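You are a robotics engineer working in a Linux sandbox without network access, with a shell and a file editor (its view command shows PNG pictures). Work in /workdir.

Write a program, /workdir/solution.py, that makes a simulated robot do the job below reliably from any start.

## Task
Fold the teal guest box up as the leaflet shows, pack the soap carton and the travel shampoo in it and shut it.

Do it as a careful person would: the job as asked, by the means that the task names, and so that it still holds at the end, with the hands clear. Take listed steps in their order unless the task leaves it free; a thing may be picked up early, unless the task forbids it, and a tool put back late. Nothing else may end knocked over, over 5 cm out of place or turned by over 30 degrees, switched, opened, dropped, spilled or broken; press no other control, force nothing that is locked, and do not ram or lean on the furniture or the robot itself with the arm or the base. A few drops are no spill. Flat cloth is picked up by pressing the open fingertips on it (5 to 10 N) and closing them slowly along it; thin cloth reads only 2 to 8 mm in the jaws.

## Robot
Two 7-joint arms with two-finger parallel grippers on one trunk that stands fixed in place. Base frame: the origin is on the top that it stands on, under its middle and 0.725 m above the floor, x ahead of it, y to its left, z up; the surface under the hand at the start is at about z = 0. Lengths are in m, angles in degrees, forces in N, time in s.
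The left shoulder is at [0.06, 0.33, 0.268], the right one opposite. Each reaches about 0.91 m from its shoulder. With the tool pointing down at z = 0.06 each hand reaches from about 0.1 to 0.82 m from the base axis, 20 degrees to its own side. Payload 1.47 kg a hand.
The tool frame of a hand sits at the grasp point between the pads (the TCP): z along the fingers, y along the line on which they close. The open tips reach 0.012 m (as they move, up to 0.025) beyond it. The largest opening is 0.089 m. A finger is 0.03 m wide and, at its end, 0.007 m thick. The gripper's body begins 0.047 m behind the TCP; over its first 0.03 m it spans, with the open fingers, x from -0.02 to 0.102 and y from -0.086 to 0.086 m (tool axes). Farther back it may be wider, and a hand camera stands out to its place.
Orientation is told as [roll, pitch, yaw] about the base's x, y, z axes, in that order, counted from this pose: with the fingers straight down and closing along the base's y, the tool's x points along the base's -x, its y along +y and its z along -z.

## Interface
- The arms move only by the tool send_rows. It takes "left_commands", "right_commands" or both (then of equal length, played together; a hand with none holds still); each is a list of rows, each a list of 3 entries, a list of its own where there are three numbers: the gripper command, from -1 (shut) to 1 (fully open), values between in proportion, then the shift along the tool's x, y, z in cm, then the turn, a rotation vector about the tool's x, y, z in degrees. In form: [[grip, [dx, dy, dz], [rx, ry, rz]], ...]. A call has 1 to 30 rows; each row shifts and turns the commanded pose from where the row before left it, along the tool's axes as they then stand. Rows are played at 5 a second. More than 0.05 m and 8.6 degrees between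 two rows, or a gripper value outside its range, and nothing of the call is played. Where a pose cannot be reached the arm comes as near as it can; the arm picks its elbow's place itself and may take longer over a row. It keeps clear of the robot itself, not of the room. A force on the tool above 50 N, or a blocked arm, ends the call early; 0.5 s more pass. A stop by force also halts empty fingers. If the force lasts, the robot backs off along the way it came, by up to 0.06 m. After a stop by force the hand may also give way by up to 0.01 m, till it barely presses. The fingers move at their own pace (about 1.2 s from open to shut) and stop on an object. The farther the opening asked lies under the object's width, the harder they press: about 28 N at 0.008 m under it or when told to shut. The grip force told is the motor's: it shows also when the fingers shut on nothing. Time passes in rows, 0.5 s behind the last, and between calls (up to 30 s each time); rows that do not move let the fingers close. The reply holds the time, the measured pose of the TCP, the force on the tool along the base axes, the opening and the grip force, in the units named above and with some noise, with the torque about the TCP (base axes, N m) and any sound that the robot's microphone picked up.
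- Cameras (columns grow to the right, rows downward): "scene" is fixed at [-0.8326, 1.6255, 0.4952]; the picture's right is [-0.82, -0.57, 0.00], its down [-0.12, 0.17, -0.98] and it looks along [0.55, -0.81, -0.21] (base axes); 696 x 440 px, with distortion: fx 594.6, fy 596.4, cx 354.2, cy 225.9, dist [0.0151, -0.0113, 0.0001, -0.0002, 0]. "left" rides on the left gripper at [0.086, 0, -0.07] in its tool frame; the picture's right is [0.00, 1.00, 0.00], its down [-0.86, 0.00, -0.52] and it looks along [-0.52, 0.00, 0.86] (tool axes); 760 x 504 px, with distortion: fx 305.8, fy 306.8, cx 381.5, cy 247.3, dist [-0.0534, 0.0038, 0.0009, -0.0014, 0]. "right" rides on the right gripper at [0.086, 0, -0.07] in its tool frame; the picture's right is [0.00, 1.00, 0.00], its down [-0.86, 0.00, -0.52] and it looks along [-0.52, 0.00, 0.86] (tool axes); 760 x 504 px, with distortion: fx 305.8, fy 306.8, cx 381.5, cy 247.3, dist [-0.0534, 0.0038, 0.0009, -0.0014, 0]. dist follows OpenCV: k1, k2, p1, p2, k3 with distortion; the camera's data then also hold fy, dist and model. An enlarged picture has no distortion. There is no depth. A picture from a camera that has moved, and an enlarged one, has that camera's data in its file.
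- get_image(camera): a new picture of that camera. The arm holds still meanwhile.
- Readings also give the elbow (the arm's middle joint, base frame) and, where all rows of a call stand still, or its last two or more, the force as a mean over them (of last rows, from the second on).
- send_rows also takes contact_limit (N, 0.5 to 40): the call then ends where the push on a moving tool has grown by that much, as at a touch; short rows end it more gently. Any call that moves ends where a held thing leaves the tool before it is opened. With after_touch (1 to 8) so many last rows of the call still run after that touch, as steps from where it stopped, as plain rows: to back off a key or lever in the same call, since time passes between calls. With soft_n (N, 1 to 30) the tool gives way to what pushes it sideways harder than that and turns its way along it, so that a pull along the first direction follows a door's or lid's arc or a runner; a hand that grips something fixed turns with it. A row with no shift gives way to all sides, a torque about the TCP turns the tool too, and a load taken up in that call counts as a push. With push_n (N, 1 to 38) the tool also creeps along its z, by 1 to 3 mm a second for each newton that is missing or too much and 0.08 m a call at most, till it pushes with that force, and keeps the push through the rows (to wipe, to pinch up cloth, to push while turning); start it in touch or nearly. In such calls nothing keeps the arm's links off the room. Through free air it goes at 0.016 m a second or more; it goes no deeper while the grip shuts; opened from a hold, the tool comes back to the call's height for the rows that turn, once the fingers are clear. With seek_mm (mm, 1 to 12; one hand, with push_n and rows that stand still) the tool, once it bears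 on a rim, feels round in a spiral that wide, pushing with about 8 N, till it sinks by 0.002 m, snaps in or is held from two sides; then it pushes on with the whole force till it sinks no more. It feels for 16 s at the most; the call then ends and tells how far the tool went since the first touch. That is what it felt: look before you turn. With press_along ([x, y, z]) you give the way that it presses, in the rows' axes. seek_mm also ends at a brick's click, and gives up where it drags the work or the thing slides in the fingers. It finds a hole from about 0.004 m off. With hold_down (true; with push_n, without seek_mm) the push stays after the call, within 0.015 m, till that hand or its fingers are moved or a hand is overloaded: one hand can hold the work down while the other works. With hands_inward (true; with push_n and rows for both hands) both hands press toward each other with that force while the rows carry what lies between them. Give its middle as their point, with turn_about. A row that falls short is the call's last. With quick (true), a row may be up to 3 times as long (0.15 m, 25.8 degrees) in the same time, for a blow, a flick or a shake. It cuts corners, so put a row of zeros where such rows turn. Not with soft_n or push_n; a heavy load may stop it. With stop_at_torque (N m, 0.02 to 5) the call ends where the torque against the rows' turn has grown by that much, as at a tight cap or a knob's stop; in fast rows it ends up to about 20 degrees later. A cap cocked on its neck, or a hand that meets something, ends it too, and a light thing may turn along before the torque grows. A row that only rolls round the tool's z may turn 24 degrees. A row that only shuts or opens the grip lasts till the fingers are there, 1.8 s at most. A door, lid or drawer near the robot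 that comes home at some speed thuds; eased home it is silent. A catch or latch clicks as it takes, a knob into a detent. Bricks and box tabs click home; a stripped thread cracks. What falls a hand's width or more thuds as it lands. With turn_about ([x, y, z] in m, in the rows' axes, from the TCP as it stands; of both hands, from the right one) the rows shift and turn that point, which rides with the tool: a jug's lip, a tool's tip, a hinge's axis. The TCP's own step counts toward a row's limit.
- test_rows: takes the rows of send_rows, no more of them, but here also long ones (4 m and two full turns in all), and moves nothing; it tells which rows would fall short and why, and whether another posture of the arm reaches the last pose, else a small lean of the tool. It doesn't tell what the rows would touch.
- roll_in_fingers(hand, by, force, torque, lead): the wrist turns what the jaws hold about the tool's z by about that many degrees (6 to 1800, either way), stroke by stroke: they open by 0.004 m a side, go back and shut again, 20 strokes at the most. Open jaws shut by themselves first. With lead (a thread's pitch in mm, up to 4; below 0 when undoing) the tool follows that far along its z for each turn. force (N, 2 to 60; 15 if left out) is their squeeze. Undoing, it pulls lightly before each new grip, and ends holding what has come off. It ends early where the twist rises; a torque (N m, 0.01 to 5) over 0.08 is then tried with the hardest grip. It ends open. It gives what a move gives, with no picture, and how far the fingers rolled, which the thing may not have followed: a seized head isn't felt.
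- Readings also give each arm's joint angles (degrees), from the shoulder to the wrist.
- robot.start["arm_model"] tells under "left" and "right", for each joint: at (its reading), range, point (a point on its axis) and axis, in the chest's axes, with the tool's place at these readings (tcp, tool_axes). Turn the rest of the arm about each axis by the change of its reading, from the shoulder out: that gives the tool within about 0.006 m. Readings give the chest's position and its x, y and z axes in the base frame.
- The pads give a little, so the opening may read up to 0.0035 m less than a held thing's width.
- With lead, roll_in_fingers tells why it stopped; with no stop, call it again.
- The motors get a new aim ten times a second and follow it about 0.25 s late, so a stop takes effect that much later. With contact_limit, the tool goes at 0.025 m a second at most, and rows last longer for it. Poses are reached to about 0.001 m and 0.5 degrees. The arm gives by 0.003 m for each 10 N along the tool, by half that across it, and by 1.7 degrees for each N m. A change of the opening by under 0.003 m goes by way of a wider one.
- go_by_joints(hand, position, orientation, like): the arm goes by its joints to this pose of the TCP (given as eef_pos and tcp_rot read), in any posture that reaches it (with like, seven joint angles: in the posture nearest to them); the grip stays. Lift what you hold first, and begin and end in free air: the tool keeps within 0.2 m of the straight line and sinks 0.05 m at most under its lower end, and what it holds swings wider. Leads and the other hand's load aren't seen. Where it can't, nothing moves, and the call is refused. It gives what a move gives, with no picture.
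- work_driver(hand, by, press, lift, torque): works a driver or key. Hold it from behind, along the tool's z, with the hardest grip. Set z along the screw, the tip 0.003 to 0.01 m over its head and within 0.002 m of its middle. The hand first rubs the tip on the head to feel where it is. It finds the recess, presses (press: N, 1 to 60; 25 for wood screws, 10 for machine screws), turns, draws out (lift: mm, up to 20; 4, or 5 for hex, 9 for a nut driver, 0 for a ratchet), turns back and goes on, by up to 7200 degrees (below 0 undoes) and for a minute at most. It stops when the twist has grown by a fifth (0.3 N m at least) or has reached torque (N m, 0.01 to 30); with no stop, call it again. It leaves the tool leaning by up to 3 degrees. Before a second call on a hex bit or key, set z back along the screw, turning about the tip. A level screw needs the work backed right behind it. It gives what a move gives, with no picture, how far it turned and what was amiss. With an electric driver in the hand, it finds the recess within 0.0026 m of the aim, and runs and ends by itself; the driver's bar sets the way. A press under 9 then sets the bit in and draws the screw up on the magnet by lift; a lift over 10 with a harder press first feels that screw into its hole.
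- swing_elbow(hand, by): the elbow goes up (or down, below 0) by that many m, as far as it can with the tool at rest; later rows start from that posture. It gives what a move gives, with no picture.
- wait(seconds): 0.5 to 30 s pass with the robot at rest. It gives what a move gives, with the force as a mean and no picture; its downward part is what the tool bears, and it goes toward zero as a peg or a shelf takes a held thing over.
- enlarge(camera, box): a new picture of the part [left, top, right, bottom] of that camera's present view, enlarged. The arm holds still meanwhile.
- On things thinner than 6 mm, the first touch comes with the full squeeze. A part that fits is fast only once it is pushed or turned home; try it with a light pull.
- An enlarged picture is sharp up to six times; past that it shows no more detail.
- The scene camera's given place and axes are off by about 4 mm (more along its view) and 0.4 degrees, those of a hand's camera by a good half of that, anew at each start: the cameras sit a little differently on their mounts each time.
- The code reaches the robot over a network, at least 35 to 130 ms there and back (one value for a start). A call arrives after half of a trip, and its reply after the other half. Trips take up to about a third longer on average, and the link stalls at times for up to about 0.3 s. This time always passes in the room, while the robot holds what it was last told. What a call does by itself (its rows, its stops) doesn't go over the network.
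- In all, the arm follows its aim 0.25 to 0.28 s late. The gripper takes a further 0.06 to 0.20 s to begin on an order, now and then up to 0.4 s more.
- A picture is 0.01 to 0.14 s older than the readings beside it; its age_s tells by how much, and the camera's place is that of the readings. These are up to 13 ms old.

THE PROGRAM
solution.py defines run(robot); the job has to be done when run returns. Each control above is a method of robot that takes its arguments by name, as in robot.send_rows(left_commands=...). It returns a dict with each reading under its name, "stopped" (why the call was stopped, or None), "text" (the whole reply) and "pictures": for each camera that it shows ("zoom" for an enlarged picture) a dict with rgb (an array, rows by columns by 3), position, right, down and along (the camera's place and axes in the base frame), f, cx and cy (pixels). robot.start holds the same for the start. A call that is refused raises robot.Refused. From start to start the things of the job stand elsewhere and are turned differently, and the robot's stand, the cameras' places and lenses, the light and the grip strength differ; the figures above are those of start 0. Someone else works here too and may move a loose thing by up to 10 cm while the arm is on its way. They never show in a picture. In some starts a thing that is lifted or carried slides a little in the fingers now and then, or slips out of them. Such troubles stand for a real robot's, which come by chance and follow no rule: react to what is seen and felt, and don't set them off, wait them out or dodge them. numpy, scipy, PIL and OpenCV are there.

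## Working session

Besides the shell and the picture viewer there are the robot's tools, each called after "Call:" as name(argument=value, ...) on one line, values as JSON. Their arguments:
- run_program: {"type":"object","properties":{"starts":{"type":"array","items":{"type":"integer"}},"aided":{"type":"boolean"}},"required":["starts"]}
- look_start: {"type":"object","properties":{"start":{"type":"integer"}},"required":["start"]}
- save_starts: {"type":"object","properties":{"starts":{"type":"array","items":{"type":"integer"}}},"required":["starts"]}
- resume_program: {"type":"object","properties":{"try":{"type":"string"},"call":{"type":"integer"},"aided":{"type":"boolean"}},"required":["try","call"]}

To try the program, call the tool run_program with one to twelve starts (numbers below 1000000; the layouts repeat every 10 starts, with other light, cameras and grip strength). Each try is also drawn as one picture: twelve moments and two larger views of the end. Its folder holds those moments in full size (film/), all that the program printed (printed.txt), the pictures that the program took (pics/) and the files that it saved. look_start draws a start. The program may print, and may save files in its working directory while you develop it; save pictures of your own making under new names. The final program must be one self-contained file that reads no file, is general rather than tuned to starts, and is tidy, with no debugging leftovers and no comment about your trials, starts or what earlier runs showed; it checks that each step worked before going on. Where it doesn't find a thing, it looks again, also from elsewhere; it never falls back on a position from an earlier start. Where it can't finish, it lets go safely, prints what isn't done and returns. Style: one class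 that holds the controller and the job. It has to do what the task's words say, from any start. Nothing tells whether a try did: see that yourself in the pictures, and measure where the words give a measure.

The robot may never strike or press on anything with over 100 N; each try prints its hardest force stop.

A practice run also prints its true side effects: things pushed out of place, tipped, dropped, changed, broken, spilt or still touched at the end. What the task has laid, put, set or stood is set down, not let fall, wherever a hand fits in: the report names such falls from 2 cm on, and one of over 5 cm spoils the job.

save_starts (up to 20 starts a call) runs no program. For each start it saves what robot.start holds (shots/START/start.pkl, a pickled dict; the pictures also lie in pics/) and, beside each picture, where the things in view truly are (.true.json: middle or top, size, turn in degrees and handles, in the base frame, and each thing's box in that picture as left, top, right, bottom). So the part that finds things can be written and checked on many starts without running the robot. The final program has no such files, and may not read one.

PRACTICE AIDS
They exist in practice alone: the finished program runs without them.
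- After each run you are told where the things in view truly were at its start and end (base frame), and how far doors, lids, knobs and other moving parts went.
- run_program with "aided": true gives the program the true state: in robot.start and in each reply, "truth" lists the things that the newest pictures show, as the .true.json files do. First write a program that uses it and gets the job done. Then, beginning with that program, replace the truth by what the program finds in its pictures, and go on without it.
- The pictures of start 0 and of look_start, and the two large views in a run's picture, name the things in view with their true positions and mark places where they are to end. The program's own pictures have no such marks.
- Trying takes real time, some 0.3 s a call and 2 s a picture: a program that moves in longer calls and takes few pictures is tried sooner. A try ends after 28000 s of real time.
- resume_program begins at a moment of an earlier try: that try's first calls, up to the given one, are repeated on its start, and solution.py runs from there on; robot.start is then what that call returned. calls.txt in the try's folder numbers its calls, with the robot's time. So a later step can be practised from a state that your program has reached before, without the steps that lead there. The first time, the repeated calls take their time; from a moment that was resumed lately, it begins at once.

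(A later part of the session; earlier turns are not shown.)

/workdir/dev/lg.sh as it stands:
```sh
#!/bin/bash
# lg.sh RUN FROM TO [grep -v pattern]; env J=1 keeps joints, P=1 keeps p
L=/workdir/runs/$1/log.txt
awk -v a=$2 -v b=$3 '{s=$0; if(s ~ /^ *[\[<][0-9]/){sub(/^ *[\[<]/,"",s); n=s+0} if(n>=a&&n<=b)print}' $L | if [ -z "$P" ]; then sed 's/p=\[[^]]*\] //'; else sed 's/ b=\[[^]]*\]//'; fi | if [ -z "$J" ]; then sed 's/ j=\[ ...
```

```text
truly, parts that move: teal guest box left front ear turns from 90 (shut) to 0 (open) degrees: -0 at the start, -0 to -0 on the way, 0 at the end; teal guest box right front ear turns from 90 (shut) to 0 (open) degrees: -0 at the start, -0 to -0 on the way, 0 at the end; teal guest box front wall turns from 90 (shut) to 0 (open) degrees: 0 at the start, 0 to 1.2 on the way, 0 at the end; teal guest box left wall top turns from 90 (shut) to 0 (open) degrees: -0 at the start, -0 to -0 on the way, -0 at the end; teal guest box left outer wall turns from 90 (shut) to 0 (open) degrees: 0 at the start, 0 to 0.1 on the way, 0 at the end; teal guest box left inner wall turns from 90 (shut) to 0 (open) degrees: -0 at the start, -0 to -0 on the way, -0 at the end; teal guest box right wall top turns from 90 (shut) to 0 (open) degrees: -0 at the start, -0 to -0 on the way, -0 at the end; teal guest box right outer wall turns from 90 (shut) to 0 (open) degrees: -0 at the start, -0 to -0 on the way, 0 at the end
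[145 222s] touch_down<hold_down<fold_flap r p=[ 0. 2] row 4 (right hand): the force on the tool passed its limit at 50 N 
FAILED crease the front wall 167 GiveUp('the front flap does not stay up')

start 37: the program ran to its end; ended at 254 s after 168 calls; force stops 1, the hardest at 50 N; side effects: guestbox is still touched; picture: runs/038_start37/film.png
truly, at the start (base frame, m): teal guest box middle [0.161, -0.031, 0.001], turned 97.0 degrees; soap carton middle [0.205, -0.251, 0.014], turned 101.0 degrees; teal guest box inside top [0.157, -0.031, 0.002], turned 97.0 degrees; travel shampoo middle [0.242, 0.413, 0.011], turned 156.0 degrees; teal guest box left front ear middle [0.26, -0.134, 0.001], turned to -0.0 degrees (shut 90.0, open 0.0); teal guest box front wall middle [0.248, -0.021, 0.001], turned to 0.0 degrees (shut 90.0, open 0.0); teal guest box left inner wall middle [0.182, -0.212, 0.001], turned to -0.0 degrees (shut 90.0, open 0.0); teal guest box left wall top middle [0.178, -0.181, 0.001], turned to -0.0 degrees (shut 90.0, open 0.0); teal guest box left outer wall middle [0.175, -0.15, 0.001], turned to 0.0 degrees (shut 90.0, open 0.0); teal guest box right front ear middle [0.233, 0.093, 0.001], turned to -0.0 degrees (shut 90.0, open 0.0); teal guest box right inner wall middle [0.14, 0.15, 0.001], turned to -0.0 degrees (shut 90.0, open 0.0); teal guest box left back ear middle [0.089, -0.154, 0.001], turned to -0.0 degrees (shut 90.0, open 0.0); teal guest box right outer wall middle [0.147, 0.088, 0.001], turned to -0.0 degrees (shut 90.0, open 0.0)
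truly, at the end (base frame, m): teal guest box middle [0.081, -0.032, 0.001], turned 95.0 degrees; soap carton middle [0.29, -0.364, 0.012], turned 90.0 degrees; teal guest box inside top [0.077, -0.033, 0.002], turned 95.0 degrees; travel shampoo middle [0.242, 0.413, 0.011], turned 156.0 degrees; teal guest box front wall middle [0.168, -0.024, 0.001], turned to 0.8 degrees (shut 90.0, open 0.0); teal guest box back wall middle [-0.006, -0.04, 0.001], turned to -0.0 degrees (shut 90.0, open 0.0); teal guest box left outer wall middle [0.092, -0.152, 0.001], turned to 0.0 degrees (shut 90.0, open 0.0); teal guest box left front ear middle [0.177, -0.138, 0.001], turned to -0.0 degrees (shut 90.0, open 0.0); teal guest box left wall top middle [0.095, -0.183, 0.001], turned to -0.0 degrees (shut 90.0, open 0.0); teal guest box left back ear middle [0.006, -0.154, 0.001], turned to 0.0 degrees (shut 90.0, open 0.0); teal guest box right outer wall middle [0.07, 0.087, 0.001], turned to 0.0 degrees (shut 90.0, open 0.0); teal guest box right front ear middle [0.156, 0.089, 0.001], turned to -0.0 degrees (shut 90.0, open 0.0); teal guest box left inner wall middle [0.098, -0.214, 0.001], turned to -0.0 degrees (shut 90.0, open 0.0); teal guest box right back ear middle [-0.015, 0.074, 0.001], turned to 0.0 degrees (shut 90.0, open 0.0); teal guest box right wall top middle [0.067, 0.118, 0.001], turned to -0.0 degrees (shut 90.0, open 0.0); teal guest box lid middle [-0.092, -0.048, 0.001], turned to 0.1 degrees (shut 90.0, open 0.0)
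truly, parts that move: teal guest box left front ear turns from 90 (shut) to 0 (open) degrees: -0 at the start, -0 to -0 on the way, -0 at the end; teal guest box front wall turns from 90 (shut) to 0 (open) degrees: 0 at the start, 0 to 1.1 on the way, 0.8 at the end; teal guest box left inner wall turns from 90 (shut) to 0 (open) degrees: -0 at the start, -0 to -0 on the way, -0 at the end; teal guest box left wall top turns from 90 (shut) to 0 (open) degrees: -0 at the start, -0 to -0 on the way, -0 at the end; teal guest box left outer wall turns from 90 (shut) to 0 (open) degrees: 0 at the start, 0 to 0 on the way, 0 at the end; teal guest box right front ear turns from 90 (shut) to 0 (open) degrees: -0 at the start, -0 to -0 on the way, -0 at the end; teal guest box right inner wall turns from 90 (shut) to 0 (open) degrees: -0 at the start, -0 to -0 on the way, -0 at the end; teal guest box left back ear turns from 90 (shut) to 0 (open) degrees: -0 at the start, -0 to -0 on the way, 0 at the end
[90 139s] fold_flap<once<repeat l p=[ 0.269 -0.035 4] row 2 (right hand): the force on the tool passed its limit at 50 N 
FAILED crease the front wall 168 GiveUp('the front flap does not stay up')

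start 2: the program ran to its end; ended at 306 s after 202 calls; force stops 0; side effects: guestbox is still touched; picture: runs/038_start2/film.png
truly, at the start (base frame, m): teal guest box middle [0.145, 0.098, 0.001], turned 108.0 degrees; soap carton middle [0.165, -0.169, 0.012], turned -92.0 degrees; teal guest box inside top [0.141, 0.097, 0.002], turned 108.0 degrees; travel shampoo middle [0.163, 0.458, 0.011], turned -7.0 degrees; teal guest box left front ear middle [0.262, 0.016, 0.001], turned to -0.0 degrees (shut 90.0, open 0.0); teal guest box front wall middle [0.227, 0.125, 0.001], turned to 0.0 degrees (shut 90.0, open 0.0); teal guest box left outer wall middle [0.182, -0.016, 0.001], turned to -0.0 degrees (shut 90.0, open 0.0); teal guest box left wall top middle [0.191, -0.046, 0.001], turned to -0.0 degrees (shut 90.0, open 0.0); teal guest box left inner wall middle [0.201, -0.075, 0.001], turned to 0.0 degrees (shut 90.0, open 0.0); teal guest box right front ear middle [0.191, 0.233, 0.001], turned to -0.0 degrees (shut 90.0, open 0.0); teal guest box right outer wall middle [0.107, 0.212, 0.001], turned to -0.0 degrees (shut 90.0, open 0.0); teal guest box left back ear middle [0.098, -0.037, 0.001], turned to 0.0 degrees (shut 90.0, open 0.0)
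truly, at the end (base frame, m): teal guest box middle [0.062, 0.079, 0.001], turned 107.0 degrees; soap carton middle [0.289, -0.345, 0.012], turned 90.0 degrees; teal guest box inside top [0.058, 0.078, 0.002], turned 107.0 degrees; travel shampoo middle [0.163, 0.458, 0.011], turned -7.0 degrees; teal guest box front wall middle [0.146, 0.104, 0.002], turned to 1.0 degrees (shut 90.0, open 0.0); teal guest box back wall middle [-0.022, 0.053, 0.001], turned to 0.0 degrees (shut 90.0, open 0.0); teal guest box left outer wall middle [0.097, -0.036, 0.001], turned to 0.0 degrees (shut 90.0, open 0.0); teal guest box left front ear middle [0.178, -0.005, 0.002], turned to -0.0 degrees (shut 90.0, open 0.0); teal guest box left back ear middle [0.013, -0.055, 0.001], turned to 0.0 degrees (shut 90.0, open 0.0); teal guest box left wall top middle [0.106, -0.066, 0.001], turned to -0.0 degrees (shut 90.0, open 0.0); teal guest box right outer wall middle [0.027, 0.194, 0.001], turned to 0.0 degrees (shut 90.0, open 0.0); teal guest box right front ear middle [0.111, 0.213, 0.002], turned to -0.0 degrees (shut 90.0, open 0.0); teal guest box left inner wall middle [0.115, -0.095, 0.001], turned to -0.0 degrees (shut 90.0, open 0.0); teal guest box right back ear middle [-0.053, 0.163, 0.001], turned to 0.0 degrees (shut 90.0, open 0.0); teal guest box right wall top middle [0.018, 0.224, 0.001], turned to -0.0 degrees (shut 90.0, open 0.0); teal guest box lid middle [-0.104, 0.028, 0.001], turned to -0.0 degrees (shut 90.0, open 0.0)
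truly, parts that move: teal guest box left front ear turns from 90 (shut) to 0 (open) degrees: -0 at the start, -0 to -0 on the way, -0 at the end; teal guest box front wall turns from 90 (shut) to 0 (open) degrees: 0 at the start, 0 to 1.3 on the way, 1 at the end; teal guest box left outer wall turns from 90 (shut) to 0 (open) degrees: -0 at the start, -0 to -0 on the way, 0 at the end; teal guest box left wall top turns from 90 (shut) to 0 (open) degrees: -0 at the start, -0 to -0 on the way, -0 at the end; teal guest box left inner wall turns from 90 (shut) to 0 (open) degrees: 0 at the start, 0 to 0 on the way, -0 at the end; teal guest box right front ear turns from 90 (shut) to 0 (open) degrees: -0 at the start, -0 to -0 on the way, -0 at the end; teal guest box right outer wall turns from 90 (shut) to 0 (open) degrees: -0 at the start, -0 to -0 on the way, 0 at the end; teal guest box left back ear turns from 90 (shut) to 0 (open) degrees: 0 at the start, 0 to 0 on the way, 0 at the end
[197 299s] fold_flap<once<repeat l p=[0.09  0.167  the arm would meet the robot's body; short by 0.003 m and 5.0 degrees)
FAILED crease the front wall 202 GiveUp('the front flap does not stay up')

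start 12: the program ran to its end; ended at 330 s after 213 calls; force stops 0; side effects: guestbox is still touched; picture: runs/038_start12/film.png
truly, at the start (base frame, m): teal guest box middle [0.145, 0.098, 0.001], turned 108.0 degrees; soap carton middle [0.165, -0.169, 0.012], turned -92.0 degrees; travel shampoo middle [0.163, 0.458, 0.011], turned -7.0 degrees; teal guest box left front ear middle [0.262, 0.016, 0.001], turned to -0.0 degrees (shut 90.0, open 0.0); teal guest box front wall middle [0.227, 0.125, 0.001], turned to 0.0 degrees (shut 90.0, open 0.0); teal guest box left inner wall middle [0.201, -0.075, 0.001], turned to 0.0 degrees (shut 90.0, open 0.0); teal guest box left wall top middle [0.191, -0.046, 0.001], turned to -0.0 degrees (shut 90.0, open 0.0); teal guest box left outer wall middle [0.182, -0.016, 0.001], turned to -0.0 degrees (shut 90.0, open 0.0); teal guest box right front ear middle [0.191, 0.233, 0.001], turned to -0.0 degrees (shut 90.0, open 0.0); teal guest box left back ear middle [0.098, -0.037, 0.001], turned to 0.0 degrees (shut 90.0, open 0.0)
truly, at the end (base frame, m): teal guest box middle [0.064, 0.08, 0.001], turned 108.0 degrees; soap carton middle [0.289, -0.345, 0.012], turned 90.0 degrees; teal guest box inside top [0.06, 0.079, 0.002], turned 108.0 degrees; travel shampoo middle [0.163, 0.458, 0.011], turned -7.0 degrees; teal guest box front wall middle [0.147, 0.106, 0.002], turned to 1.0 degrees (shut 90.0, open 0.0); teal guest box back wall middle [-0.019, 0.054, 0.001], turned to -0.0 degrees (shut 90.0, open 0.0); teal guest box left outer wall middle [0.1, -0.034, 0.001], turned to 0.0 degrees (shut 90.0, open 0.0); teal guest box left front ear middle [0.181, -0.003, 0.002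], turned to -0.0 degrees (shut 90.0, open 0.0); teal guest box left back ear middle [0.017, -0.055, 0.001], turned to 0.0 degrees (shut 90.0, open 0.0); teal guest box left wall top middle [0.11, -0.064, 0.001], turned to -0.0 degrees (shut 90.0, open 0.0); teal guest box right outer wall middle [0.028, 0.195, 0.001], turned to -0.0 degrees (shut 90.0, open 0.0); teal guest box right front ear middle [0.112, 0.215, 0.002], turned to -0.0 degrees (shut 90.0, open 0.0); teal guest box left inner wall middle [0.119, -0.094, 0.001], turned to -0.0 degrees (shut 90.0, open 0.0); teal guest box right back ear middle [-0.052, 0.163, 0.001], turned to 0.0 degrees (shut 90.0, open 0.0); teal guest box right wall top middle [0.019, 0.224, 0.001], turned to 0.0 degrees (shut 90.0, open 0.0); teal guest box lid middle [-0.102, 0.028, 0.001], turned to 0.0 degrees (shut 90.0, open 0.0)
truly, parts that move: teal guest box left front ear turns from 90 (shut) to 0 (open) degrees: -0 at the start, -0 to -0 on the way, -0 at the end; teal guest box front wall turns from 90 (shut) to 0 (open) degrees: 0 at the start, 0 to 1.3 on the way, 1 at the end; teal guest box left inner wall turns from 90 (shut) to 0 (open) degrees: 0 at the start, 0 to 0 on the way, -0 at the end; teal guest box left wall top turns from 90 (shut) to 0 (open) degrees: -0 at the start, -0 to -0 on the way, -0 at the end; teal guest box left outer wall turns from 90 (shut) to 0 (open) degrees: -0 at the start, -0 to -0 on the way, 0 at the end; teal guest box right front ear turns from 90 (shut) to 0 (open) degrees: -0 at the start, -0 to -0 on the way, -0 at the end; teal guest box left back ear turns from 90 (shut) to 0 (open) degrees: 0 at the start, 0 to 0 on the way, 0 at the end; teal guest box left lid wing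 turns from 90 (shut) to 0 (open) degrees: 0 at the start, 0 to 0 on the way, 0 at the end
[188 294s] touch_down<hold_down<fold_flap r p=[0.0 the arm would meet the robot's body; short by 0.003 m and 0.0 degrees)
[208 324s] fold_flap<once<repeat l p=[0.09 0.17 0. the arm would meet the robot's body; short by 0.002 m and 3.0 degrees)
FAILED crease the front wall 213 GiveUp('the front flap does not stay up')

start 22: the program ran to its end; ended at 341 s after 231 calls; force stops 0; side effects: guestbox is still touched; picture: runs/038_start22/film.png
truly, at the start (base frame, m): teal guest box middle [0.145, 0.098, 0.001], turned 108.0 degrees; soap carton middle [0.165, -0.169, 0.012], turned -92.0 degrees; teal guest box inside top [0.141, 0.097, 0.002], turned 108.0 degrees; travel shampoo middle [0.163, 0.458, 0.011], turned -7.0 degrees; teal guest box left front ear middle [0.262, 0.016, 0.001], turned to -0.0 degrees (shut 90.0, open 0.0); teal guest box front wall middle [0.227, 0.125, 0.001], turned to 0.0 degrees (shut 90.0, open 0.0); teal guest box left inner wall middle [0.201, -0.075, 0.001], turned to 0.0 degrees (shut 90.0, open 0.0); teal guest box left wall top middle [0.191, -0.046, 0.001], turned to -0.0 degrees (shut 90.0, open 0.0); teal guest box left outer wall middle [0.182, -0.016, 0.001], turned to -0.0 degrees (shut 90.0, open 0.0); teal guest box right front ear middle [0.191, 0.233, 0.001], turned to -0.0 degrees (shut 90.0, open 0.0)
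truly, at the end (base frame, m): teal guest box middle [0.063, 0.078, 0.001], turned 108.0 degrees; teal guest box inside top [0.059, 0.077, 0.002], turned 108.0 degrees; travel shampoo middle [0.163, 0.458, 0.011], turned -7.0 degrees; teal guest box front wall middle [0.146, 0.105, 0.002], turned to 1.0 degrees (shut 90.0, open 0.0); teal guest box back wall middle [-0.021, 0.052, 0.001], turned to 0.0 degrees (shut 90.0, open 0.0); teal guest box left outer wall middle [0.099, -0.036, 0.001], turned to 0.0 degrees (shut 90.0, open 0.0); teal guest box left front ear middle [0.179, -0.005, 0.001], turned to 0.0 degrees (shut 90.0, open 0.0); teal guest box left wall top middle [0.109, -0.066, 0.001], turned to -0.0 degrees (shut 90.0, open 0.0); teal guest box left back ear middle [0.015, -0.057, 0.001], turned to 0.0 degrees (shut 90.0, open 0.0); teal guest box right outer wall middle [0.026, 0.192, 0.001], turned to 0.0 degrees (shut 90.0, open 0.0); teal guest box right front ear middle [0.11, 0.213, 0.001], turned to 0.0 degrees (shut 90.0, open 0.0); teal guest box left inner wall middle [0.118, -0.095, 0.001], turned to -0.0 degrees (shut 90.0, open 0.0); teal guest box right back ear middle [-0.054, 0.161, 0.001], turned to 0.0 degrees (shut 90.0, open 0.0); teal guest box right wall top middle [0.017, 0.222, 0.001], turned to -0.0 degrees (shut 90.0, open 0.0); teal guest box lid middle [-0.103, 0.025, 0.001], turned to -0.0 degrees (shut 90.0, open 0.0); teal guest box left lid wing middle [-0.073, -0.074, 0.001], turned to 0.0 degrees (shut 90.0, open 0.0)
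truly, parts that move: teal guest box left front ear turns from 90 (shut) to 0 (open) degrees: -0 at the start, -0 to -0 on the way, 0 at the end; teal guest box front wall turns from 90 (shut) to 0 (open) degrees: 0 at the start, 0 to 1.4 on the way, 1 at the end; teal guest box left inner wall turns from 90 (shut) to 0 (open) degrees: 0 at the start, 0 to 0 on the way, -0 at the end; teal guest box left wall top turns from 90 (shut) to 0 (open) degrees: -0 at the start, -0 to -0 on the way, -0 at the end; teal guest box left outer wall turns from 90 (shut) to 0 (open) degrees: -0 at the start, -0 to -0 on the way, 0 at the end; teal guest box right front ear turns from 90 (shut) to 0 (open) degrees: -0 at the start, -0 to -0 on the way, 0 at the end; teal guest box left back ear turns from 90 (shut) to 0 (open) degrees: 0 at the start, 0 to 0 on the way, 0 at the end; teal guest box left lid wing turns from 90 (shut) to 0 (open) degrees: 0 at the start, 0 to 0 on the way, 0 at the end
Trying again: the soap is not in the fingers.
Trying again: the soap is not where it was.
[226 334s] fold_flap<once<repeat l p=[0.09  0.167  the arm would meet the robot's body; short by 0.003 m and 5.0 degrees)
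FAILED crease the front wall 231 GiveUp('the front flap does not stay up')

start 1: the program ran to its end; ended at 312 s after 218 calls; force stops 0; side effects: guestbox is still touched; picture: runs/038_start1/film.png
truly, at the start (base frame, m): teal guest box middle [0.199, 0.208, 0.001], turned 73.0 degrees; soap carton middle [0.16, -0.071, 0.012], turned 161.0 degrees; teal guest box inside top [0.195, 0.209, 0.002], turned 73.0 degrees; travel shampoo middle [0.102, 0.669, 0.011], turned 112.0 degrees; teal guest box front wall middle [0.282, 0.182, 0.001], turned to 0.0 degrees (shut 90.0, open 0.0); teal guest box left front ear middle [0.246, 0.074, 0.001], turned to -0.0 degrees (shut 90.0, open 0.0); teal guest box right front ear middle [0.315, 0.292, 0.001], turned to -0.0 degrees (shut 90.0, open 0.0); teal guest box left outer wall middle [0.163, 0.094, 0.001], turned to -0.0 degrees (shut 90.0, open 0.0); teal guest box left wall top middle [0.153, 0.064, 0.001], turned to 0.0 degrees (shut 90.0, open 0.0); teal guest box left inner wall middle [0.144, 0.034, 0.001], turned to 0.0 degrees (shut 90.0, open 0.0); teal guest box right outer wall middle [0.234, 0.323, 0.001], turned to -0.0 degrees (shut 90.0, open 0.0); teal guest box right wall top middle [0.244, 0.353, 0.001], turned to 0.0 degrees (shut 90.0, open 0.0)
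truly, at the end (base frame, m): teal guest box middle [0.106, 0.113, 0.001], turned 69.0 degrees; soap carton middle [0.182, 0.526, 0.012], turned -90.0 degrees; teal guest box inside top [0.103, 0.115, 0.002], turned 69.0 degrees; travel shampoo middle [0.102, 0.669, 0.011], turned 112.0 degrees; teal guest box front wall middle [0.188, 0.082, 0.002], turned to 1.2 degrees (shut 90.0, open 0.0); teal guest box back wall middle [0.025, 0.145, 0.001], turned to -0.0 degrees (shut 90.0, open 0.0); teal guest box right outer wall middle [0.149, 0.225, 0.001], turned to 0.0 degrees (shut 90.0, open 0.0); teal guest box right front ear middle [0.228, 0.189, 0.002], turned to 0.0 degrees (shut 90.0, open 0.0); teal guest box right back ear middle [0.067, 0.251, 0.001], turned to 0.1 degrees (shut 90.0, open 0.0); teal guest box right wall top middle [0.161, 0.254, 0.001], turned to -0.0 degrees (shut 90.0, open 0.0); teal guest box left outer wall middle [0.063, 0.001, 0.001], turned to -0.0 degrees (shut 90.0, open 0.0); teal guest box left front ear middle [0.146, -0.024, 0.002], turned to 0.1 degrees (shut 90.0, open 0.0); teal guest box right inner wall middle [0.172, 0.283, 0.001], turned to -0.0 degrees (shut 90.0, open 0.0); teal guest box left back ear middle [-0.015, 0.037, 0.001], turned to 0.0 degrees (shut 90.0, open 0.0); teal guest box left wall top middle [0.052, -0.028, 0.001], turned to 0.2 degrees (shut 90.0, open 0.0); teal guest box lid middle [-0.056, 0.175, 0.001], turned to 0.0 degrees (shut 90.0, open 0.0)
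truly, parts that move: teal guest box front wall turns from 90 (shut) to 0 (open) degrees: 0 at the start, 0 to 1.2 on the way, 1.2 at the end; teal guest box left front ear turns from 90 (shut) to 0 (open) degrees: -0 at the start, -0 to 0.1 on the way, 0.1 at the end; teal guest box right front ear turns from 90 (shut) to 0 (open) degrees: -0 at the start, -0 to -0 on the way, 0 at the end; teal guest box left outer wall turns from 90 (shut) to 0 (open) degrees: -0 at the start, -0 to 0.1 on the way, -0 at the end; teal guest box left wall top turns from 90 (shut) to 0 (open) degrees: 0 at the start, 0 to 0.3 on the way, 0.2 at the end; teal guest box left inner wall turns from 90 (shut) to 0 (open) degrees: 0 at the start, 0 to 0 on the way, -0 at the end; teal guest box right outer wall turns from 90 (shut) to 0 (open) degrees: -0 at the start, -0 to 0.1 on the way, 0 at the end; teal guest box right wall top turns from 90 (shut) to 0 (open) degrees: 0 at the start, 0 to 0 on the way, -0 at the end
Trying again: the soap is not in the fingers.
Trying again: the soap is not where it was.
FAILED crease the front wall 218 GiveUp('the front flap does not stay up')

start 11: the program ran to its end; ended at 246 s after 168 calls; force stops 0; side effects: none; picture: runs/038_start11/film.png
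truly, at the start (base frame, m): teal guest box middle [0.199, 0.208, 0.001], turned 73.0 degrees; soap carton middle [0.16, -0.071, 0.012], turned 161.0 degrees; teal guest box inside top [0.195, 0.209, 0.002], turned 73.0 degrees; travel shampoo middle [0.101, 0.669, 0.011], turned 112.0 degrees; teal guest box left front ear middle [0.246, 0.074, 0.001], turned to -0.0 degrees (shut 90.0, open 0.0); teal guest box front wall middle [0.282, 0.182, 0.001], turned to 0.0 degrees (shut 90.0, open 0.0); teal guest box right front ear middle [0.315, 0.292, 0.001], turned to -0.0 degrees (shut 90.0, open 0.0); teal guest box left outer wall middle [0.163, 0.094, 0.001], turned to -0.0 degrees (shut 90.0, open 0.0); teal guest box left wall top middle [0.153, 0.064, 0.001], turned to 0.0 degrees (shut 90.0, open 0.0); teal guest box left inner wall middle [0.144, 0.034, 0.001], turned to 0.0 degrees (shut 90.0, open 0.0)
truly, at the end (base frame, m): teal guest box middle [0.121, 0.121, 0.001], turned 68.0 degrees; soap carton middle [0.182, 0.524, 0.012], turned -90.0 degrees; teal guest box inside top [0.117, 0.122, 0.002], turned 68.0 degrees; travel shampoo middle [0.101, 0.669, 0.011], turned 112.0 degrees; teal guest box front wall middle [0.202, 0.088, 0.001], turned to 0.7 degrees (shut 90.0, open 0.0); teal guest box back wall middle [0.04, 0.154, 0.001], turned to -0.0 degrees (shut 90.0, open 0.0); teal guest box right outer wall middle [0.167, 0.232, 0.001], turned to 0.0 degrees (shut 90.0, open 0.0); teal guest box right front ear middle [0.244, 0.194, 0.001], turned to 0.0 degrees (shut 90.0, open 0.0); teal guest box right back ear middle [0.085, 0.259, 0.001], turned to 0.0 degrees (shut 90.0, open 0.0); teal guest box right wall top middle [0.178, 0.261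, 0.001], turned to -0.0 degrees (shut 90.0, open 0.0); teal guest box left outer wall middle [0.076, 0.01, 0.001], turned to 0.0 degrees (shut 90.0, open 0.0); teal guest box left front ear middle [0.157, -0.018, 0.001], turned to 0.0 degrees (shut 90.0, open 0.0); teal guest box left back ear middle [-0.002, 0.048, 0.001], turned to 0.1 degrees (shut 90.0, open 0.0); teal guest box right inner wall middle [0.19, 0.289, 0.001], turned to -0.0 degrees (shut 90.0, open 0.0); teal guest box lid middle [-0.04, 0.187, 0.001], turned to 0.0 degrees (shut 90.0, open 0.0); teal guest box left wall top middle [0.064, -0.019, 0.001], turned to 0.0 degrees (shut 90.0, open 0.0)
truly, parts that move: teal guest box left front ear turns from 90 (shut) to 0 (open) degrees: -0 at the start, -0 to 0.1 on the way, 0 at the end; teal guest box front wall turns from 90 (shut) to 0 (open) degrees: 0 at the start, 0 to 0.7 on the way, 0.7 at the end; teal guest box right front ear turns from 90 (shut) to 0 (open) degrees: -0 at the start, -0 to -0 on the way, 0 at the end; teal guest box left outer wall turns from 90 (shut) to 0 (open) degrees: -0 at the start, -0 to -0 on the way, 0 at the end; teal guest box left wall top turns from 90 (shut) to 0 (open) degrees: 0 at the start, 0 to 0.1 on the way, 0 at the end; teal guest box left inner wall turns from 90 (shut) to 0 (open) degrees: 0 at the start, 0 to 0 on the way, -0 at the end; teal guest box left back ear turns from 90 (shut) to 0 (open) degrees: 0 at the start, 0 to 0.1 on the way, 0.1 at the end; teal guest box right outer wall turns from 90 (shut) to 0 (open) degrees: -0 at the start, -0 to -0 on the way, 0 at the end
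[166 244s] travel<hold_down<fold_flap l p=[0.118 0  7 at its end (1 is at the shoulder); short by 0.01 m and 0.0 degrees)
Trying again: the left arm did not get where it was sent.
FAILED crease the front wall 168 GiveUp('the front flap does not stay up')

start 4: the program ran to its end; ended at 276 s after 201 calls; force stops 1, the hardest at 50 N; side effects: guestbox is still touched; picture: runs/038_start4/film.png
truly, at the start (base frame, m): teal guest box middle [0.18, 0.03, 0.001], turned 27.0 degrees; soap carton middle [0.208, 0.438, 0.012], turned -126.0 degrees; teal guest box inside top [0.178, 0.033, 0.002], turned 27.0 degrees; teal guest box right front ear middle [0.32, 0.004, 0.001], turned to -0.0 degrees (shut 90.0, open 0.0); teal guest box right inner wall middle [0.342, 0.111, 0.001], turned to 0.0 degrees (shut 90.0, open 0.0); teal guest box right wall top middle [0.315, 0.098, 0.001], turned to 0.0 degrees (shut 90.0, open 0.0); teal guest box right outer wall middle [0.287, 0.084, 0.001], turned to -0.0 degrees (shut 90.0, open 0.0); teal guest box front wall middle [0.219, -0.048, 0.001], turned to 0.0 degrees (shut 90.0, open 0.0); teal guest box right back ear middle [0.243, 0.158, 0.001], turned to 0.0 degrees (shut 90.0, open 0.0); leaflet middle [0.454, 0.299, 0.133], turned -80.0 degrees; teal guest box left front ear middle [0.116, -0.098, 0.001], turned to -0.0 degrees (shut 90.0, open 0.0); teal guest box back wall middle [0.14, 0.108, 0.001], turned to -0.0 degrees (shut 90.0, open 0.0)
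truly, at the end (base frame, m): teal guest box middle [0.136, 0.103, 0.001], turned 29.0 degrees; teal guest box inside top [0.134, 0.106, 0.002], turned 29.0 degrees; teal guest box front wall middle [0.179, 0.027, 0.001], turned to 0.5 degrees (shut 90.0, open 0.0); teal guest box back wall middle [0.094, 0.179, 0.001], turned to 0.0 degrees (shut 90.0, open 0.0); teal guest box right outer wall middle [0.241, 0.161, 0.001], turned to 0.0 degrees (shut 90.0, open 0.0); teal guest box right front ear middle [0.278, 0.083, 0.001], turned to 0.0 degrees (shut 90.0, open 0.0); teal guest box right wall top middle [0.269, 0.176, 0.001], turned to -0.0 degrees (shut 90.0, open 0.0); teal guest box right back ear middle [0.194, 0.233, 0.001], turned to 0.1 degrees (shut 90.0, open 0.0); teal guest box left outer wall middle [0.032, 0.044, 0.001], turned to 0.0 degrees (shut 90.0, open 0.0); teal guest box left front ear middle [0.079, -0.028, 0.001], turned to 0.0 degrees (shut 90.0, open 0.0); teal guest box right inner wall middle [0.295, 0.191, 0.001], turned to -0.0 degrees (shut 90.0, open 0.0); teal guest box left back ear middle [-0.005, 0.122, 0.001], turned to 0.0 degrees (shut 90.0, open 0.0); teal guest box left wall top middle [0.004, 0.029, 0.001], turned to -0.0 degrees (shut 90.0, open 0.0); teal guest box lid middle [0.052, 0.255, 0.001], turned to -0.0 degrees (shut 90.0, open 0.0); teal guest box left inner wall middle [-0.023, 0.014, 0.001], turned to -0.0 degrees (shut 90.0, open 0.0); teal guest box left lid wing middle [-0.04, 0.205, 0.001], turned to 0.0 degrees (shut 90.0, open 0.0)
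truly, parts that move: teal guest box right front ear turns from 90 (shut) to 0 (open) degrees: -0 at the start, -0 to -0 on the way, 0 at the end; teal guest box right inner wall turns from 90 (shut) to 0 (open) degrees: 0 at the start, 0 to 0 on the way, -0 at the end; teal guest box right wall top turns from 90 (shut) to 0 (open) degrees: 0 at the start, 0 to 0 on the way, -0 at the end; teal guest box right outer wall turns from 90 (shut) to 0 (open) degrees: -0 at the start, -0 to -0 on the way, 0 at the end; teal guest box front wall turns from 90 (shut) to 0 (open) degrees: 0 at the start, -0.1 to 1.1 on the way, 0.5 at the end; teal guest box right back ear turns from 90 (shut) to 0 (open) degrees: 0 at the start, 0 to 0.1 on the way, 0.1 at the end; teal guest box left front ear turns from 90 (shut) to 0 (open) degrees: -0 at the start, -0 to -0 on the way, 0 at the end; teal guest box back wall turns from 90 (shut) to 0 (open) degrees: -0 at the start, -0 to -0 on the way, 0 at the end
[54 50s] rise<travel<travel r p=[ 0.134 -0.217  0. the arm would meet the robot's body; short by 0.017 m and 0.0 degrees)
[184 248s] touch_down<lever<fold_flap r p=[ 0.229  0] row 3 (right hand): the force on the tool passed its limit at 50 N 
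FAILED crease the front wall 201 GiveUp('the front flap does not stay up')

start 6: the program ran to its end; ended at 285 s after 195 calls; force stops 0; side effects: guestbox is still touched; picture: runs/038_start6/film.png
truly, at the start (base frame, m): teal guest box middle [0.191, -0.068, 0.001], turned 137.0 degrees; soap carton middle [0.174, 0.212, 0.012], turned 38.0 degrees; teal guest box inside top [0.188, -0.071, 0.002], turned 137.0 degrees; travel shampoo middle [0.064, -0.527, 0.011], turned 125.0 degrees; leaflet middle [0.515, -0.14, 0.133], turned -94.0 degrees; teal guest box left front ear middle [0.333, -0.082, 0.001], turned to -0.0 degrees (shut 90.0, open 0.0); teal guest box front wall middle [0.25, -0.004, 0.001], turned to 0.0 degrees (shut 90.0, open 0.0); teal guest box left inner wall middle [0.325, -0.192, 0.001], turned to 0.0 degrees (shut 90.0, open 0.0); teal guest box left wall top middle [0.302, -0.171, 0.001], turned to 0.0 degrees (shut 90.0, open 0.0); teal guest box left outer wall middle [0.279, -0.15, 0.001], turned to -0.0 degrees (shut 90.0, open 0.0); teal guest box left back ear middle [0.216, -0.209, 0.001], turned to 0.0 degrees (shut 90.0, open 0.0)
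truly, at the end (base frame, m): teal guest box middle [0.129, -0.126, 0.001], turned 135.0 degrees; soap carton middle [0.289, 0.345, 0.012], turned 90.0 degrees; teal guest box inside top [0.126, -0.129, 0.002], turned 135.0 degrees; teal guest box front wall middle [0.19, -0.064, 0.001], turned to 0.2 degrees (shut 90.0, open 0.0); teal guest box back wall middle [0.066, -0.188, 0.001], turned to 0.0 degrees (shut 90.0, open 0.0); teal guest box left outer wall middle [0.213, -0.211, 0.001], turned to 0.0 degrees (shut 90.0, open 0.0); teal guest box left front ear middle [0.27, -0.146, 0.001], turned to 0.0 degrees (shut 90.0, open 0.0); teal guest box left wall top middle [0.235, -0.233, 0.001], turned to -0.0 degrees (shut 90.0, open 0.0); teal guest box left back ear middle [0.148, -0.267, 0.001], turned to 0.0 degrees (shut 90.0, open 0.0); teal guest box right outer wall middle [0.044, -0.041, 0.001], turned to 0.0 degrees (shut 90.0, open 0.0); teal guest box right front ear middle [0.109, 0.016, 0.001], turned to 0.0 degrees (shut 90.0, open 0.0); teal guest box left inner wall middle [0.257, -0.255, 0.001], turned to -0.0 degrees (shut 90.0, open 0.0); teal guest box right back ear middle [-0.013, -0.105, 0.001], turned to 0.0 degrees (shut 90.0, open 0.0); teal guest box right wall top middle [0.022, -0.018, 0.001], turned to -0.0 degrees (shut 90.0, open 0.0); teal guest box lid middle [0.005, -0.248, 0.001], turned to -0.0 degrees (shut 90.0, open 0.0); teal guest box left lid wing middle [0.077, -0.324, 0.001], turned to 0.0 degrees (shut 90.0, open 0.0)
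truly, parts that move: teal guest box left front ear turns from 90 (shut) to 0 (open) degrees: -0 at the start, -0 to -0 on the way, 0 at the end; teal guest box front wall turns from 90 (shut) to 0 (open) degrees: 0 at the start, 0 to 0.3 on the way, 0.2 at the end; teal guest box left inner wall turns from 90 (shut) to 0 (open) degrees: 0 at the start, 0 to 0 on the way, -0 at the end; teal guest box left wall top turns from 90 (shut) to 0 (open) degrees: 0 at the start, 0 to 0 on the way, -0 at the end; teal guest box left outer wall turns from 90 (shut) to 0 (open) degrees: -0 at the start, -0 to -0 on the way, 0 at the end; teal guest box left back ear turns from 90 (shut) to 0 (open) degrees: 0 at the start, 0 to 0 on the way, 0 at the end; teal guest box right front ear turns from 90 (shut) to 0 (open) degrees: -0 at the start, -0 to -0 on the way, 0 at the end; teal guest box right outer wall turns from 90 (shut) to 0 (open) degrees: -0 at the start, -0 to -0 on the way, 0 at the end
FAILED crease the front wall 195 GiveUp('the front flap does not stay up')

start 9: the program ran to its end; ended at 197 s after 130 calls; force stops 0; side effects: none; picture: runs/038_start9/film.png
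truly, at the start (base frame, m): teal guest box middle [0.213, 0.253, 0.001], turned 62.0 degrees; soap carton middle [0.031, -0.117, 0.012], turned -87.0 degrees; teal guest box inside top [0.21, 0.255, 0.002], turned 62.0 degrees; travel shampoo middle [0.007, 0.611, 0.011], turned 127.0 degrees; teal guest box front wall middle [0.29, 0.212, 0.001], turned to 0.0 degrees (shut 90.0, open 0.0); teal guest box left front ear middle [0.235, 0.112, 0.001], turned to -0.0 degrees (shut 90.0, open 0.0); teal guest box right front ear middle [0.343, 0.313, 0.001], turned to -0.0 degrees (shut 90.0, open 0.0); teal guest box left outer wall middle [0.157, 0.148, 0.001], turned to -0.0 degrees (shut 90.0, open 0.0); teal guest box right lid wing middle [0.107, 0.428, 0.001], turned to 0.0 degrees (shut 90.0, open 0.0); teal guest box left wall top middle [0.142, 0.12, 0.001], turned to 0.0 degrees (shut 90.0, open 0.0); teal guest box right outer wall middle [0.27, 0.359, 0.001], turned to -0.0 degrees (shut 90.0, open 0.0); teal guest box right back ear middle [0.191, 0.395, 0.001], turned to 0.0 degrees (shut 90.0, open 0.0); teal guest box left inner wall middle [0.127, 0.093, 0.001], turned to 0.0 degrees (shut 90.0, open 0.0); teal guest box right inner wall middle [0.299, 0.414, 0.001], turned to 0.0 degrees (shut 90.0, open 0.0); teal guest box right wall top middle [0.285, 0.387, 0.001], turned to 0.0 degrees (shut 90.0, open 0.0); teal guest box back wall middle [0.136, 0.295, 0.001], turned to -0.0 degrees (shut 90.0, open 0.0)
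truly, at the end (base frame, m): teal guest box middle [0.173, 0.164, 0.001], turned 55.0 degrees; soap carton middle [0.182, 0.525, 0.012], turned 90.0 degrees; teal guest box inside top [0.17, 0.167, 0.002], turned 55.0 degrees; teal guest box front wall middle [0.245, 0.115, 0.001], turned to 0.0 degrees (shut 90.0, open 0.0); teal guest box back wall middle [0.101, 0.214, 0.001], turned to 0.0 degrees (shut 90.0, open 0.0); teal guest box right outer wall middle [0.241, 0.263, 0.001], turned to 0.0 degrees (shut 90.0, open 0.0); teal guest box right front ear middle [0.309, 0.209, 0.001], turned to 0.0 degrees (shut 90.0, open 0.0); teal guest box right back ear middle [0.168, 0.307, 0.001], turned to 0.2 degrees (shut 90.0, open 0.0); teal guest box right wall top middle [0.259, 0.289, 0.001], turned to -0.0 degrees (shut 90.0, open 0.0); teal guest box left outer wall middle [0.105, 0.066, 0.001], turned to 0.0 degrees (shut 90.0, open 0.0); teal guest box left front ear middle [0.178, 0.022, 0.001], turned to 0.1 degrees (shut 90.0, open 0.0); teal guest box left back ear middle [0.037, 0.12, 0.001], turned to 0.1 degrees (shut 90.0, open 0.0); teal guest box right inner wall middle [0.277, 0.314, 0.001], turned to -0.0 degrees (shut 90.0, open 0.0); teal guest box lid middle [0.03, 0.264, 0.001], turned to -0.0 degrees (shut 90.0, open 0.0); teal guest box left wall top middle [0.087, 0.04, 0.001], turned to -0.0 degrees (shut 90.0, open 0.0); teal guest box left inner wall middle [0.069, 0.015, 0.001], turned to -0.0 degrees (shut 90.0, open 0.0)
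truly, parts that move: teal guest box front wall turns from 90 (shut) to 0 (open) degrees: 0 at the start, 0 to 0.1 on the way, 0 at the end; teal guest box left front ear turns from 90 (shut) to 0 (open) degrees: -0 at the start, -0 to 0.1 on the way, 0.1 at the end; teal guest box right front ear turns from 90 (shut) to 0 (open) degrees: -0 at the start, -0 to -0 on the way, 0 at the end; teal guest box left outer wall turns from 90 (shut) to 0 (open) degrees: -0 at the start, -0 to -0 on the way, 0 at the end; teal guest box right lid wing turns from 90 (shut) to 0 (open) degrees: 0 at the start, 0 to 0.2 on the way, 0.2 at the end; teal guest box left wall top turns from 90 (shut) to 0 (open) degrees: 0 at the start, 0 to 0 on the way, -0 at the end; teal guest box right outer wall turns from 90 (shut) to 0 (open) degrees: -0 at the start, -0 to -0 on the way, 0 at the end; teal guest box right back ear turns from 90 (shut) to 0 (open) degrees: 0 at the start, 0 to 0.3 on the way, 0.2 at the end
[112 169s] travel<hold_down<fold_flap l p=[0.176 0  7 at its end (1 is at the shoulder); short by 0.02 m and 0.0 degrees)
Trying again: the left arm did not get where it was sent.
[120 182s] travel<hold_down<fold_flap l p=[0.176 0 the arm would meet the robot's body; short by 0.018 m and 0.0 degrees)
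Trying again: the left arm did not get where it was sent.
[127 194s] travel<hold_down<fold_flap l p=[0.176 0 the arm would meet the robot's body; short by 0.018 m and 0.0 degrees)
Trying again: the left arm did not get where it was sent.
FAILED crease the front wall 130 GiveUp('the front flap does not stay up')
```

```bash
cd /workdir/dev; W=200 ./lg.sh 038_start7 24 48; echo; W=200 ./lg.sh 037_start12 24 42
```

```text
24 by_joints<true_up<rise r b=[-327.7 -89.4 100.2] e=[0.2 -0.4 0.2]/0 F=[0.1,1.3,-0.4] w=57.6 
 <25> set_down: box=[0.161,-0.031,0.001] yaw=97.0 tilt=0
 <25> DONE clear the work place
26 by_joints<true_up<rise l b=[154. -149.6 210.] e=[0.7 0. 0.]/0 F=[0.6,0.0,-0.3] w=89.0 
27 travel<fold_flap l b=[154.2 -149. 210.1] e=[0.1 0.2 0.1]/0 F=[0.1,0.6,0.1] w=0.0 
 <route left [0.001]
28 by_joints<travel<fold_flap l b=[-19.8 -137.9 75.9] e=[-0.2 0.2 -0.1]/0 F=[-0.5,-0.7,0.0] w=0.0 
 <29> check_box<fold_flap: box=[0.161,-0.031,0.001] yaw=97.0 tilt=0
30 travel<hold_down<fold_flap r b=[-20. 13.4 7.5] e=[-1.7 -0.2 -0.5]/0 F=[-0.2,0.7,-1.4] w=0.1 
31 touch_down<hold_down<fold_flap r b=[-19.6 11.8 1.7] e=[-0.2 0.4 4.7]/0 F=[-0.3,-0.1,0.9] w=0.1 row 4 (right hand): touch
32 hold_down<fold_flap r b=[-19.4 11.7 1.3] e=[-0.1 0.6 4.1]/0 F=[-2.2,-6.1,17.2] w=0.1 
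33 fold_flap l b=[-20.5 -138.4 4.8] e=[0.4 -0.4 -1.2]/0 F=[0.6,1.4,0.1] w=0.0 
34 touch_down<lever<fold_flap l b=[-20.6 -137.2 -0.2] e=[-0.7 -0.7 1.8]/0 F=[-0.2,-0.2,0.5] w=0.0 row 3 (left hand): touch
35 press_against<lever<fold_flap l b=[-20.5 -135. -0.3] e=[-0.5 -0.5 -0.1]/0 F=[0.4,-0.2,0.5] w=0.0 
36 press_against<lever<fold_flap l b=[-19.7 -133.2 -0.2] e=[0. 0.3 0.]/0 F=[-0.7,-1.4,0.4] w=0.0 
37 press_against<lever<fold_flap l b=[-20.1 -130.6 0.] e=[-0.1 -0.1 0.2]/0 F=[1.8,0.1,0.8] w=0.0 
38 press_against<lever<fold_flap l b=[-19.9 -129.3 0.1] e=[0.5 0.2 0.3]/0 F=[0.2,-0.2,0.4] w=0.0 
39 press_against<lever<fold_flap l b=[-19.9 -127.1 -0.1] e=[0.6 0.2 0.1]/0 F=[0.6,1.4,0.0] w=0.0 
40 press_against<lever<fold_flap l b=[-19.5 -124.7 -0.1] e=[0.3 0.5 0.1]/0 F=[0.1,-0.1,0.3] w=0.0 
41 press_against<lever<fold_flap l b=[-19.9 -122.7 1.1] e=[0.8 0.2 1.3]/0 F=[1.5,0.8,0.1] w=0.0 
42 press_against<lever<fold_flap l b=[-20.5 -120.9 0.5] e=[0.8 -0.4 1.7]/0 F=[2.0,0.7,0.6] w=0.0 
43 press_against<lever<fold_flap l b=[-20.9 -119. -0.1] e=[0.7 -0.8 1.8]/0 F=[2.2,-0.4,1.6] w=0.0 
44 press_against<lever<fold_flap l b=[-20.2 -118. -0.1] e=[1.5 -0. 1.8]/0 F=[4.2,-0.3,0.8] w=0.0 
45 press_against<lever<fold_flap l b=[-20.2 -117.1 -0.1] e=[1.5 -0. 1.8]/0 F=[3.8,1.9,1.4] w=0.0 
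46 rise<lever<fold_flap l b=[-19.7 -114.1 28.9] e=[-1.6 0.1 -1.1]/0 F=[0.3,0.5,0.1] w=0.0 
47 by_joints<true_up<rise l b=[-19.9 -116. 30.2] e=[0.3 0.1 0.2]/0 F=[0.6,-0.1,-0.3] w=0.0 
48 fold_flap l b=[-20.4 -139.1 5.4] e=[1.2 -0.2 -0.6]/0 F=[-0.2,0.1,0.0] w=0.0 

24 pick<clear_place r b=[-250.5 59.4 56.] e=[0.5 0.1 0.5]/0 F=[0.2,0.7,-0.3] w=51.8 CROWD0=0.017 
25 rise<travel<set_down r b=[-250.6 59.3 59.7] e=[0.6 -0. -0.3]/0 F=[0.5,-0.7,-0.5] w=51.8 CROWD0=0.020 
 <route right [0.001]
 <refused right [0.2895 -0.345 0.06] it found no way there; nothing moved
27 by_joints<travel<set_down r b=[-423.3 -14.9 200.5] e=[-0.1 -0. 0.5]/0 F=[0.4,0.0,-0.6] w=51.8 
28 by_joints<travel<set_down r b=[-466. -0.1 59.7] e=[-0.4 -0.1 -0.3]/0 F=[0.0,-0.6,-0.8] w=51.8 
 <29> held: box=[0.145,0.098,0.001] yaw=108.0 tilt=0
30 touch_down<set_down<put_aside r b=[-465.1 -1.4 3.6] e=[0.6 1.2 0.7]/0 F=[0.6,-0.7,-0.4] w=51.8 
31 set_gap<set_down<put_aside r b=[-465.8 -1.3 3.7] e=[0.7 0.4 0.9]/0 F=[0.5,-0.5,1.8] w=58.5 
32 rise<set_down<put_aside r b=[-465.9 -0.3 99.8] e=[-0.3 -0. -0.2]/0 F=[0.0,-0.3,-0.8] w=58.5 
 <33> set_down: box=[0.145,0.098,0.001] yaw=108.0 tilt=0
 <33> DONE clear the work place
34 travel<fold_flap l b=[318.8 -256. 261.1] e=[0. 0.3 1.1]/0 F=[-1.1,0.2,-0.1] w=0.2 
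 <route left [0.001]
35 by_joints<travel<fold_flap l b=[-19.4 -138.1 75.9] e=[-0.1 0.6 -0.1]/0 F=[-0.1,-0.8,0.2] w=0.2 
 <36> check_box<fold_flap: box=[0.145,0.098,0.001] yaw=108.0 tilt=0
37 travel<hold_down<fold_flap r b=[-464.9 -0.3 100.5] e=[-0.6 0.9 0.5]/0 F=[-0.3,0.2,0.3] w=0.1 
 <route right [0.031,0.079,0.046,0.075,0.022,0.085,0.025]
38 by_joints<travel<hold_down r b=[-311.3 -42. 106.7] e=[-0.4 -0.5 -0.1]/0 F=[-0.6,0.4,0.0] w=0.1 
39 by_joints<travel<hold_down r b=[-178.6 7.4 103.8] e=[-0.3 0.6 0.3]/0 F=[0.1,-0.1,-0.2] w=0.1 
40 by_joints<travel<hold_down r b=[-19.9 12. 89.7] e=[-0.3 -0. -0.3]/0 F=[-0.4,-0.7,-0.6] w=0.1 
41 travel<hold_down<fold_flap r b=[-18.5 11. 9.6] e=[0.2 1.7 1.6]/0 F=[-0.7,0.0,-0.8] w=0.1 
42 touch_down<hold_down<fold_flap r b=[-19.6 10.6 1.6] e=[0.9 0.7 4.6]/0 F=[-0.6,0.1,0.4] w=0.1 row 4 (right hand): touch
```

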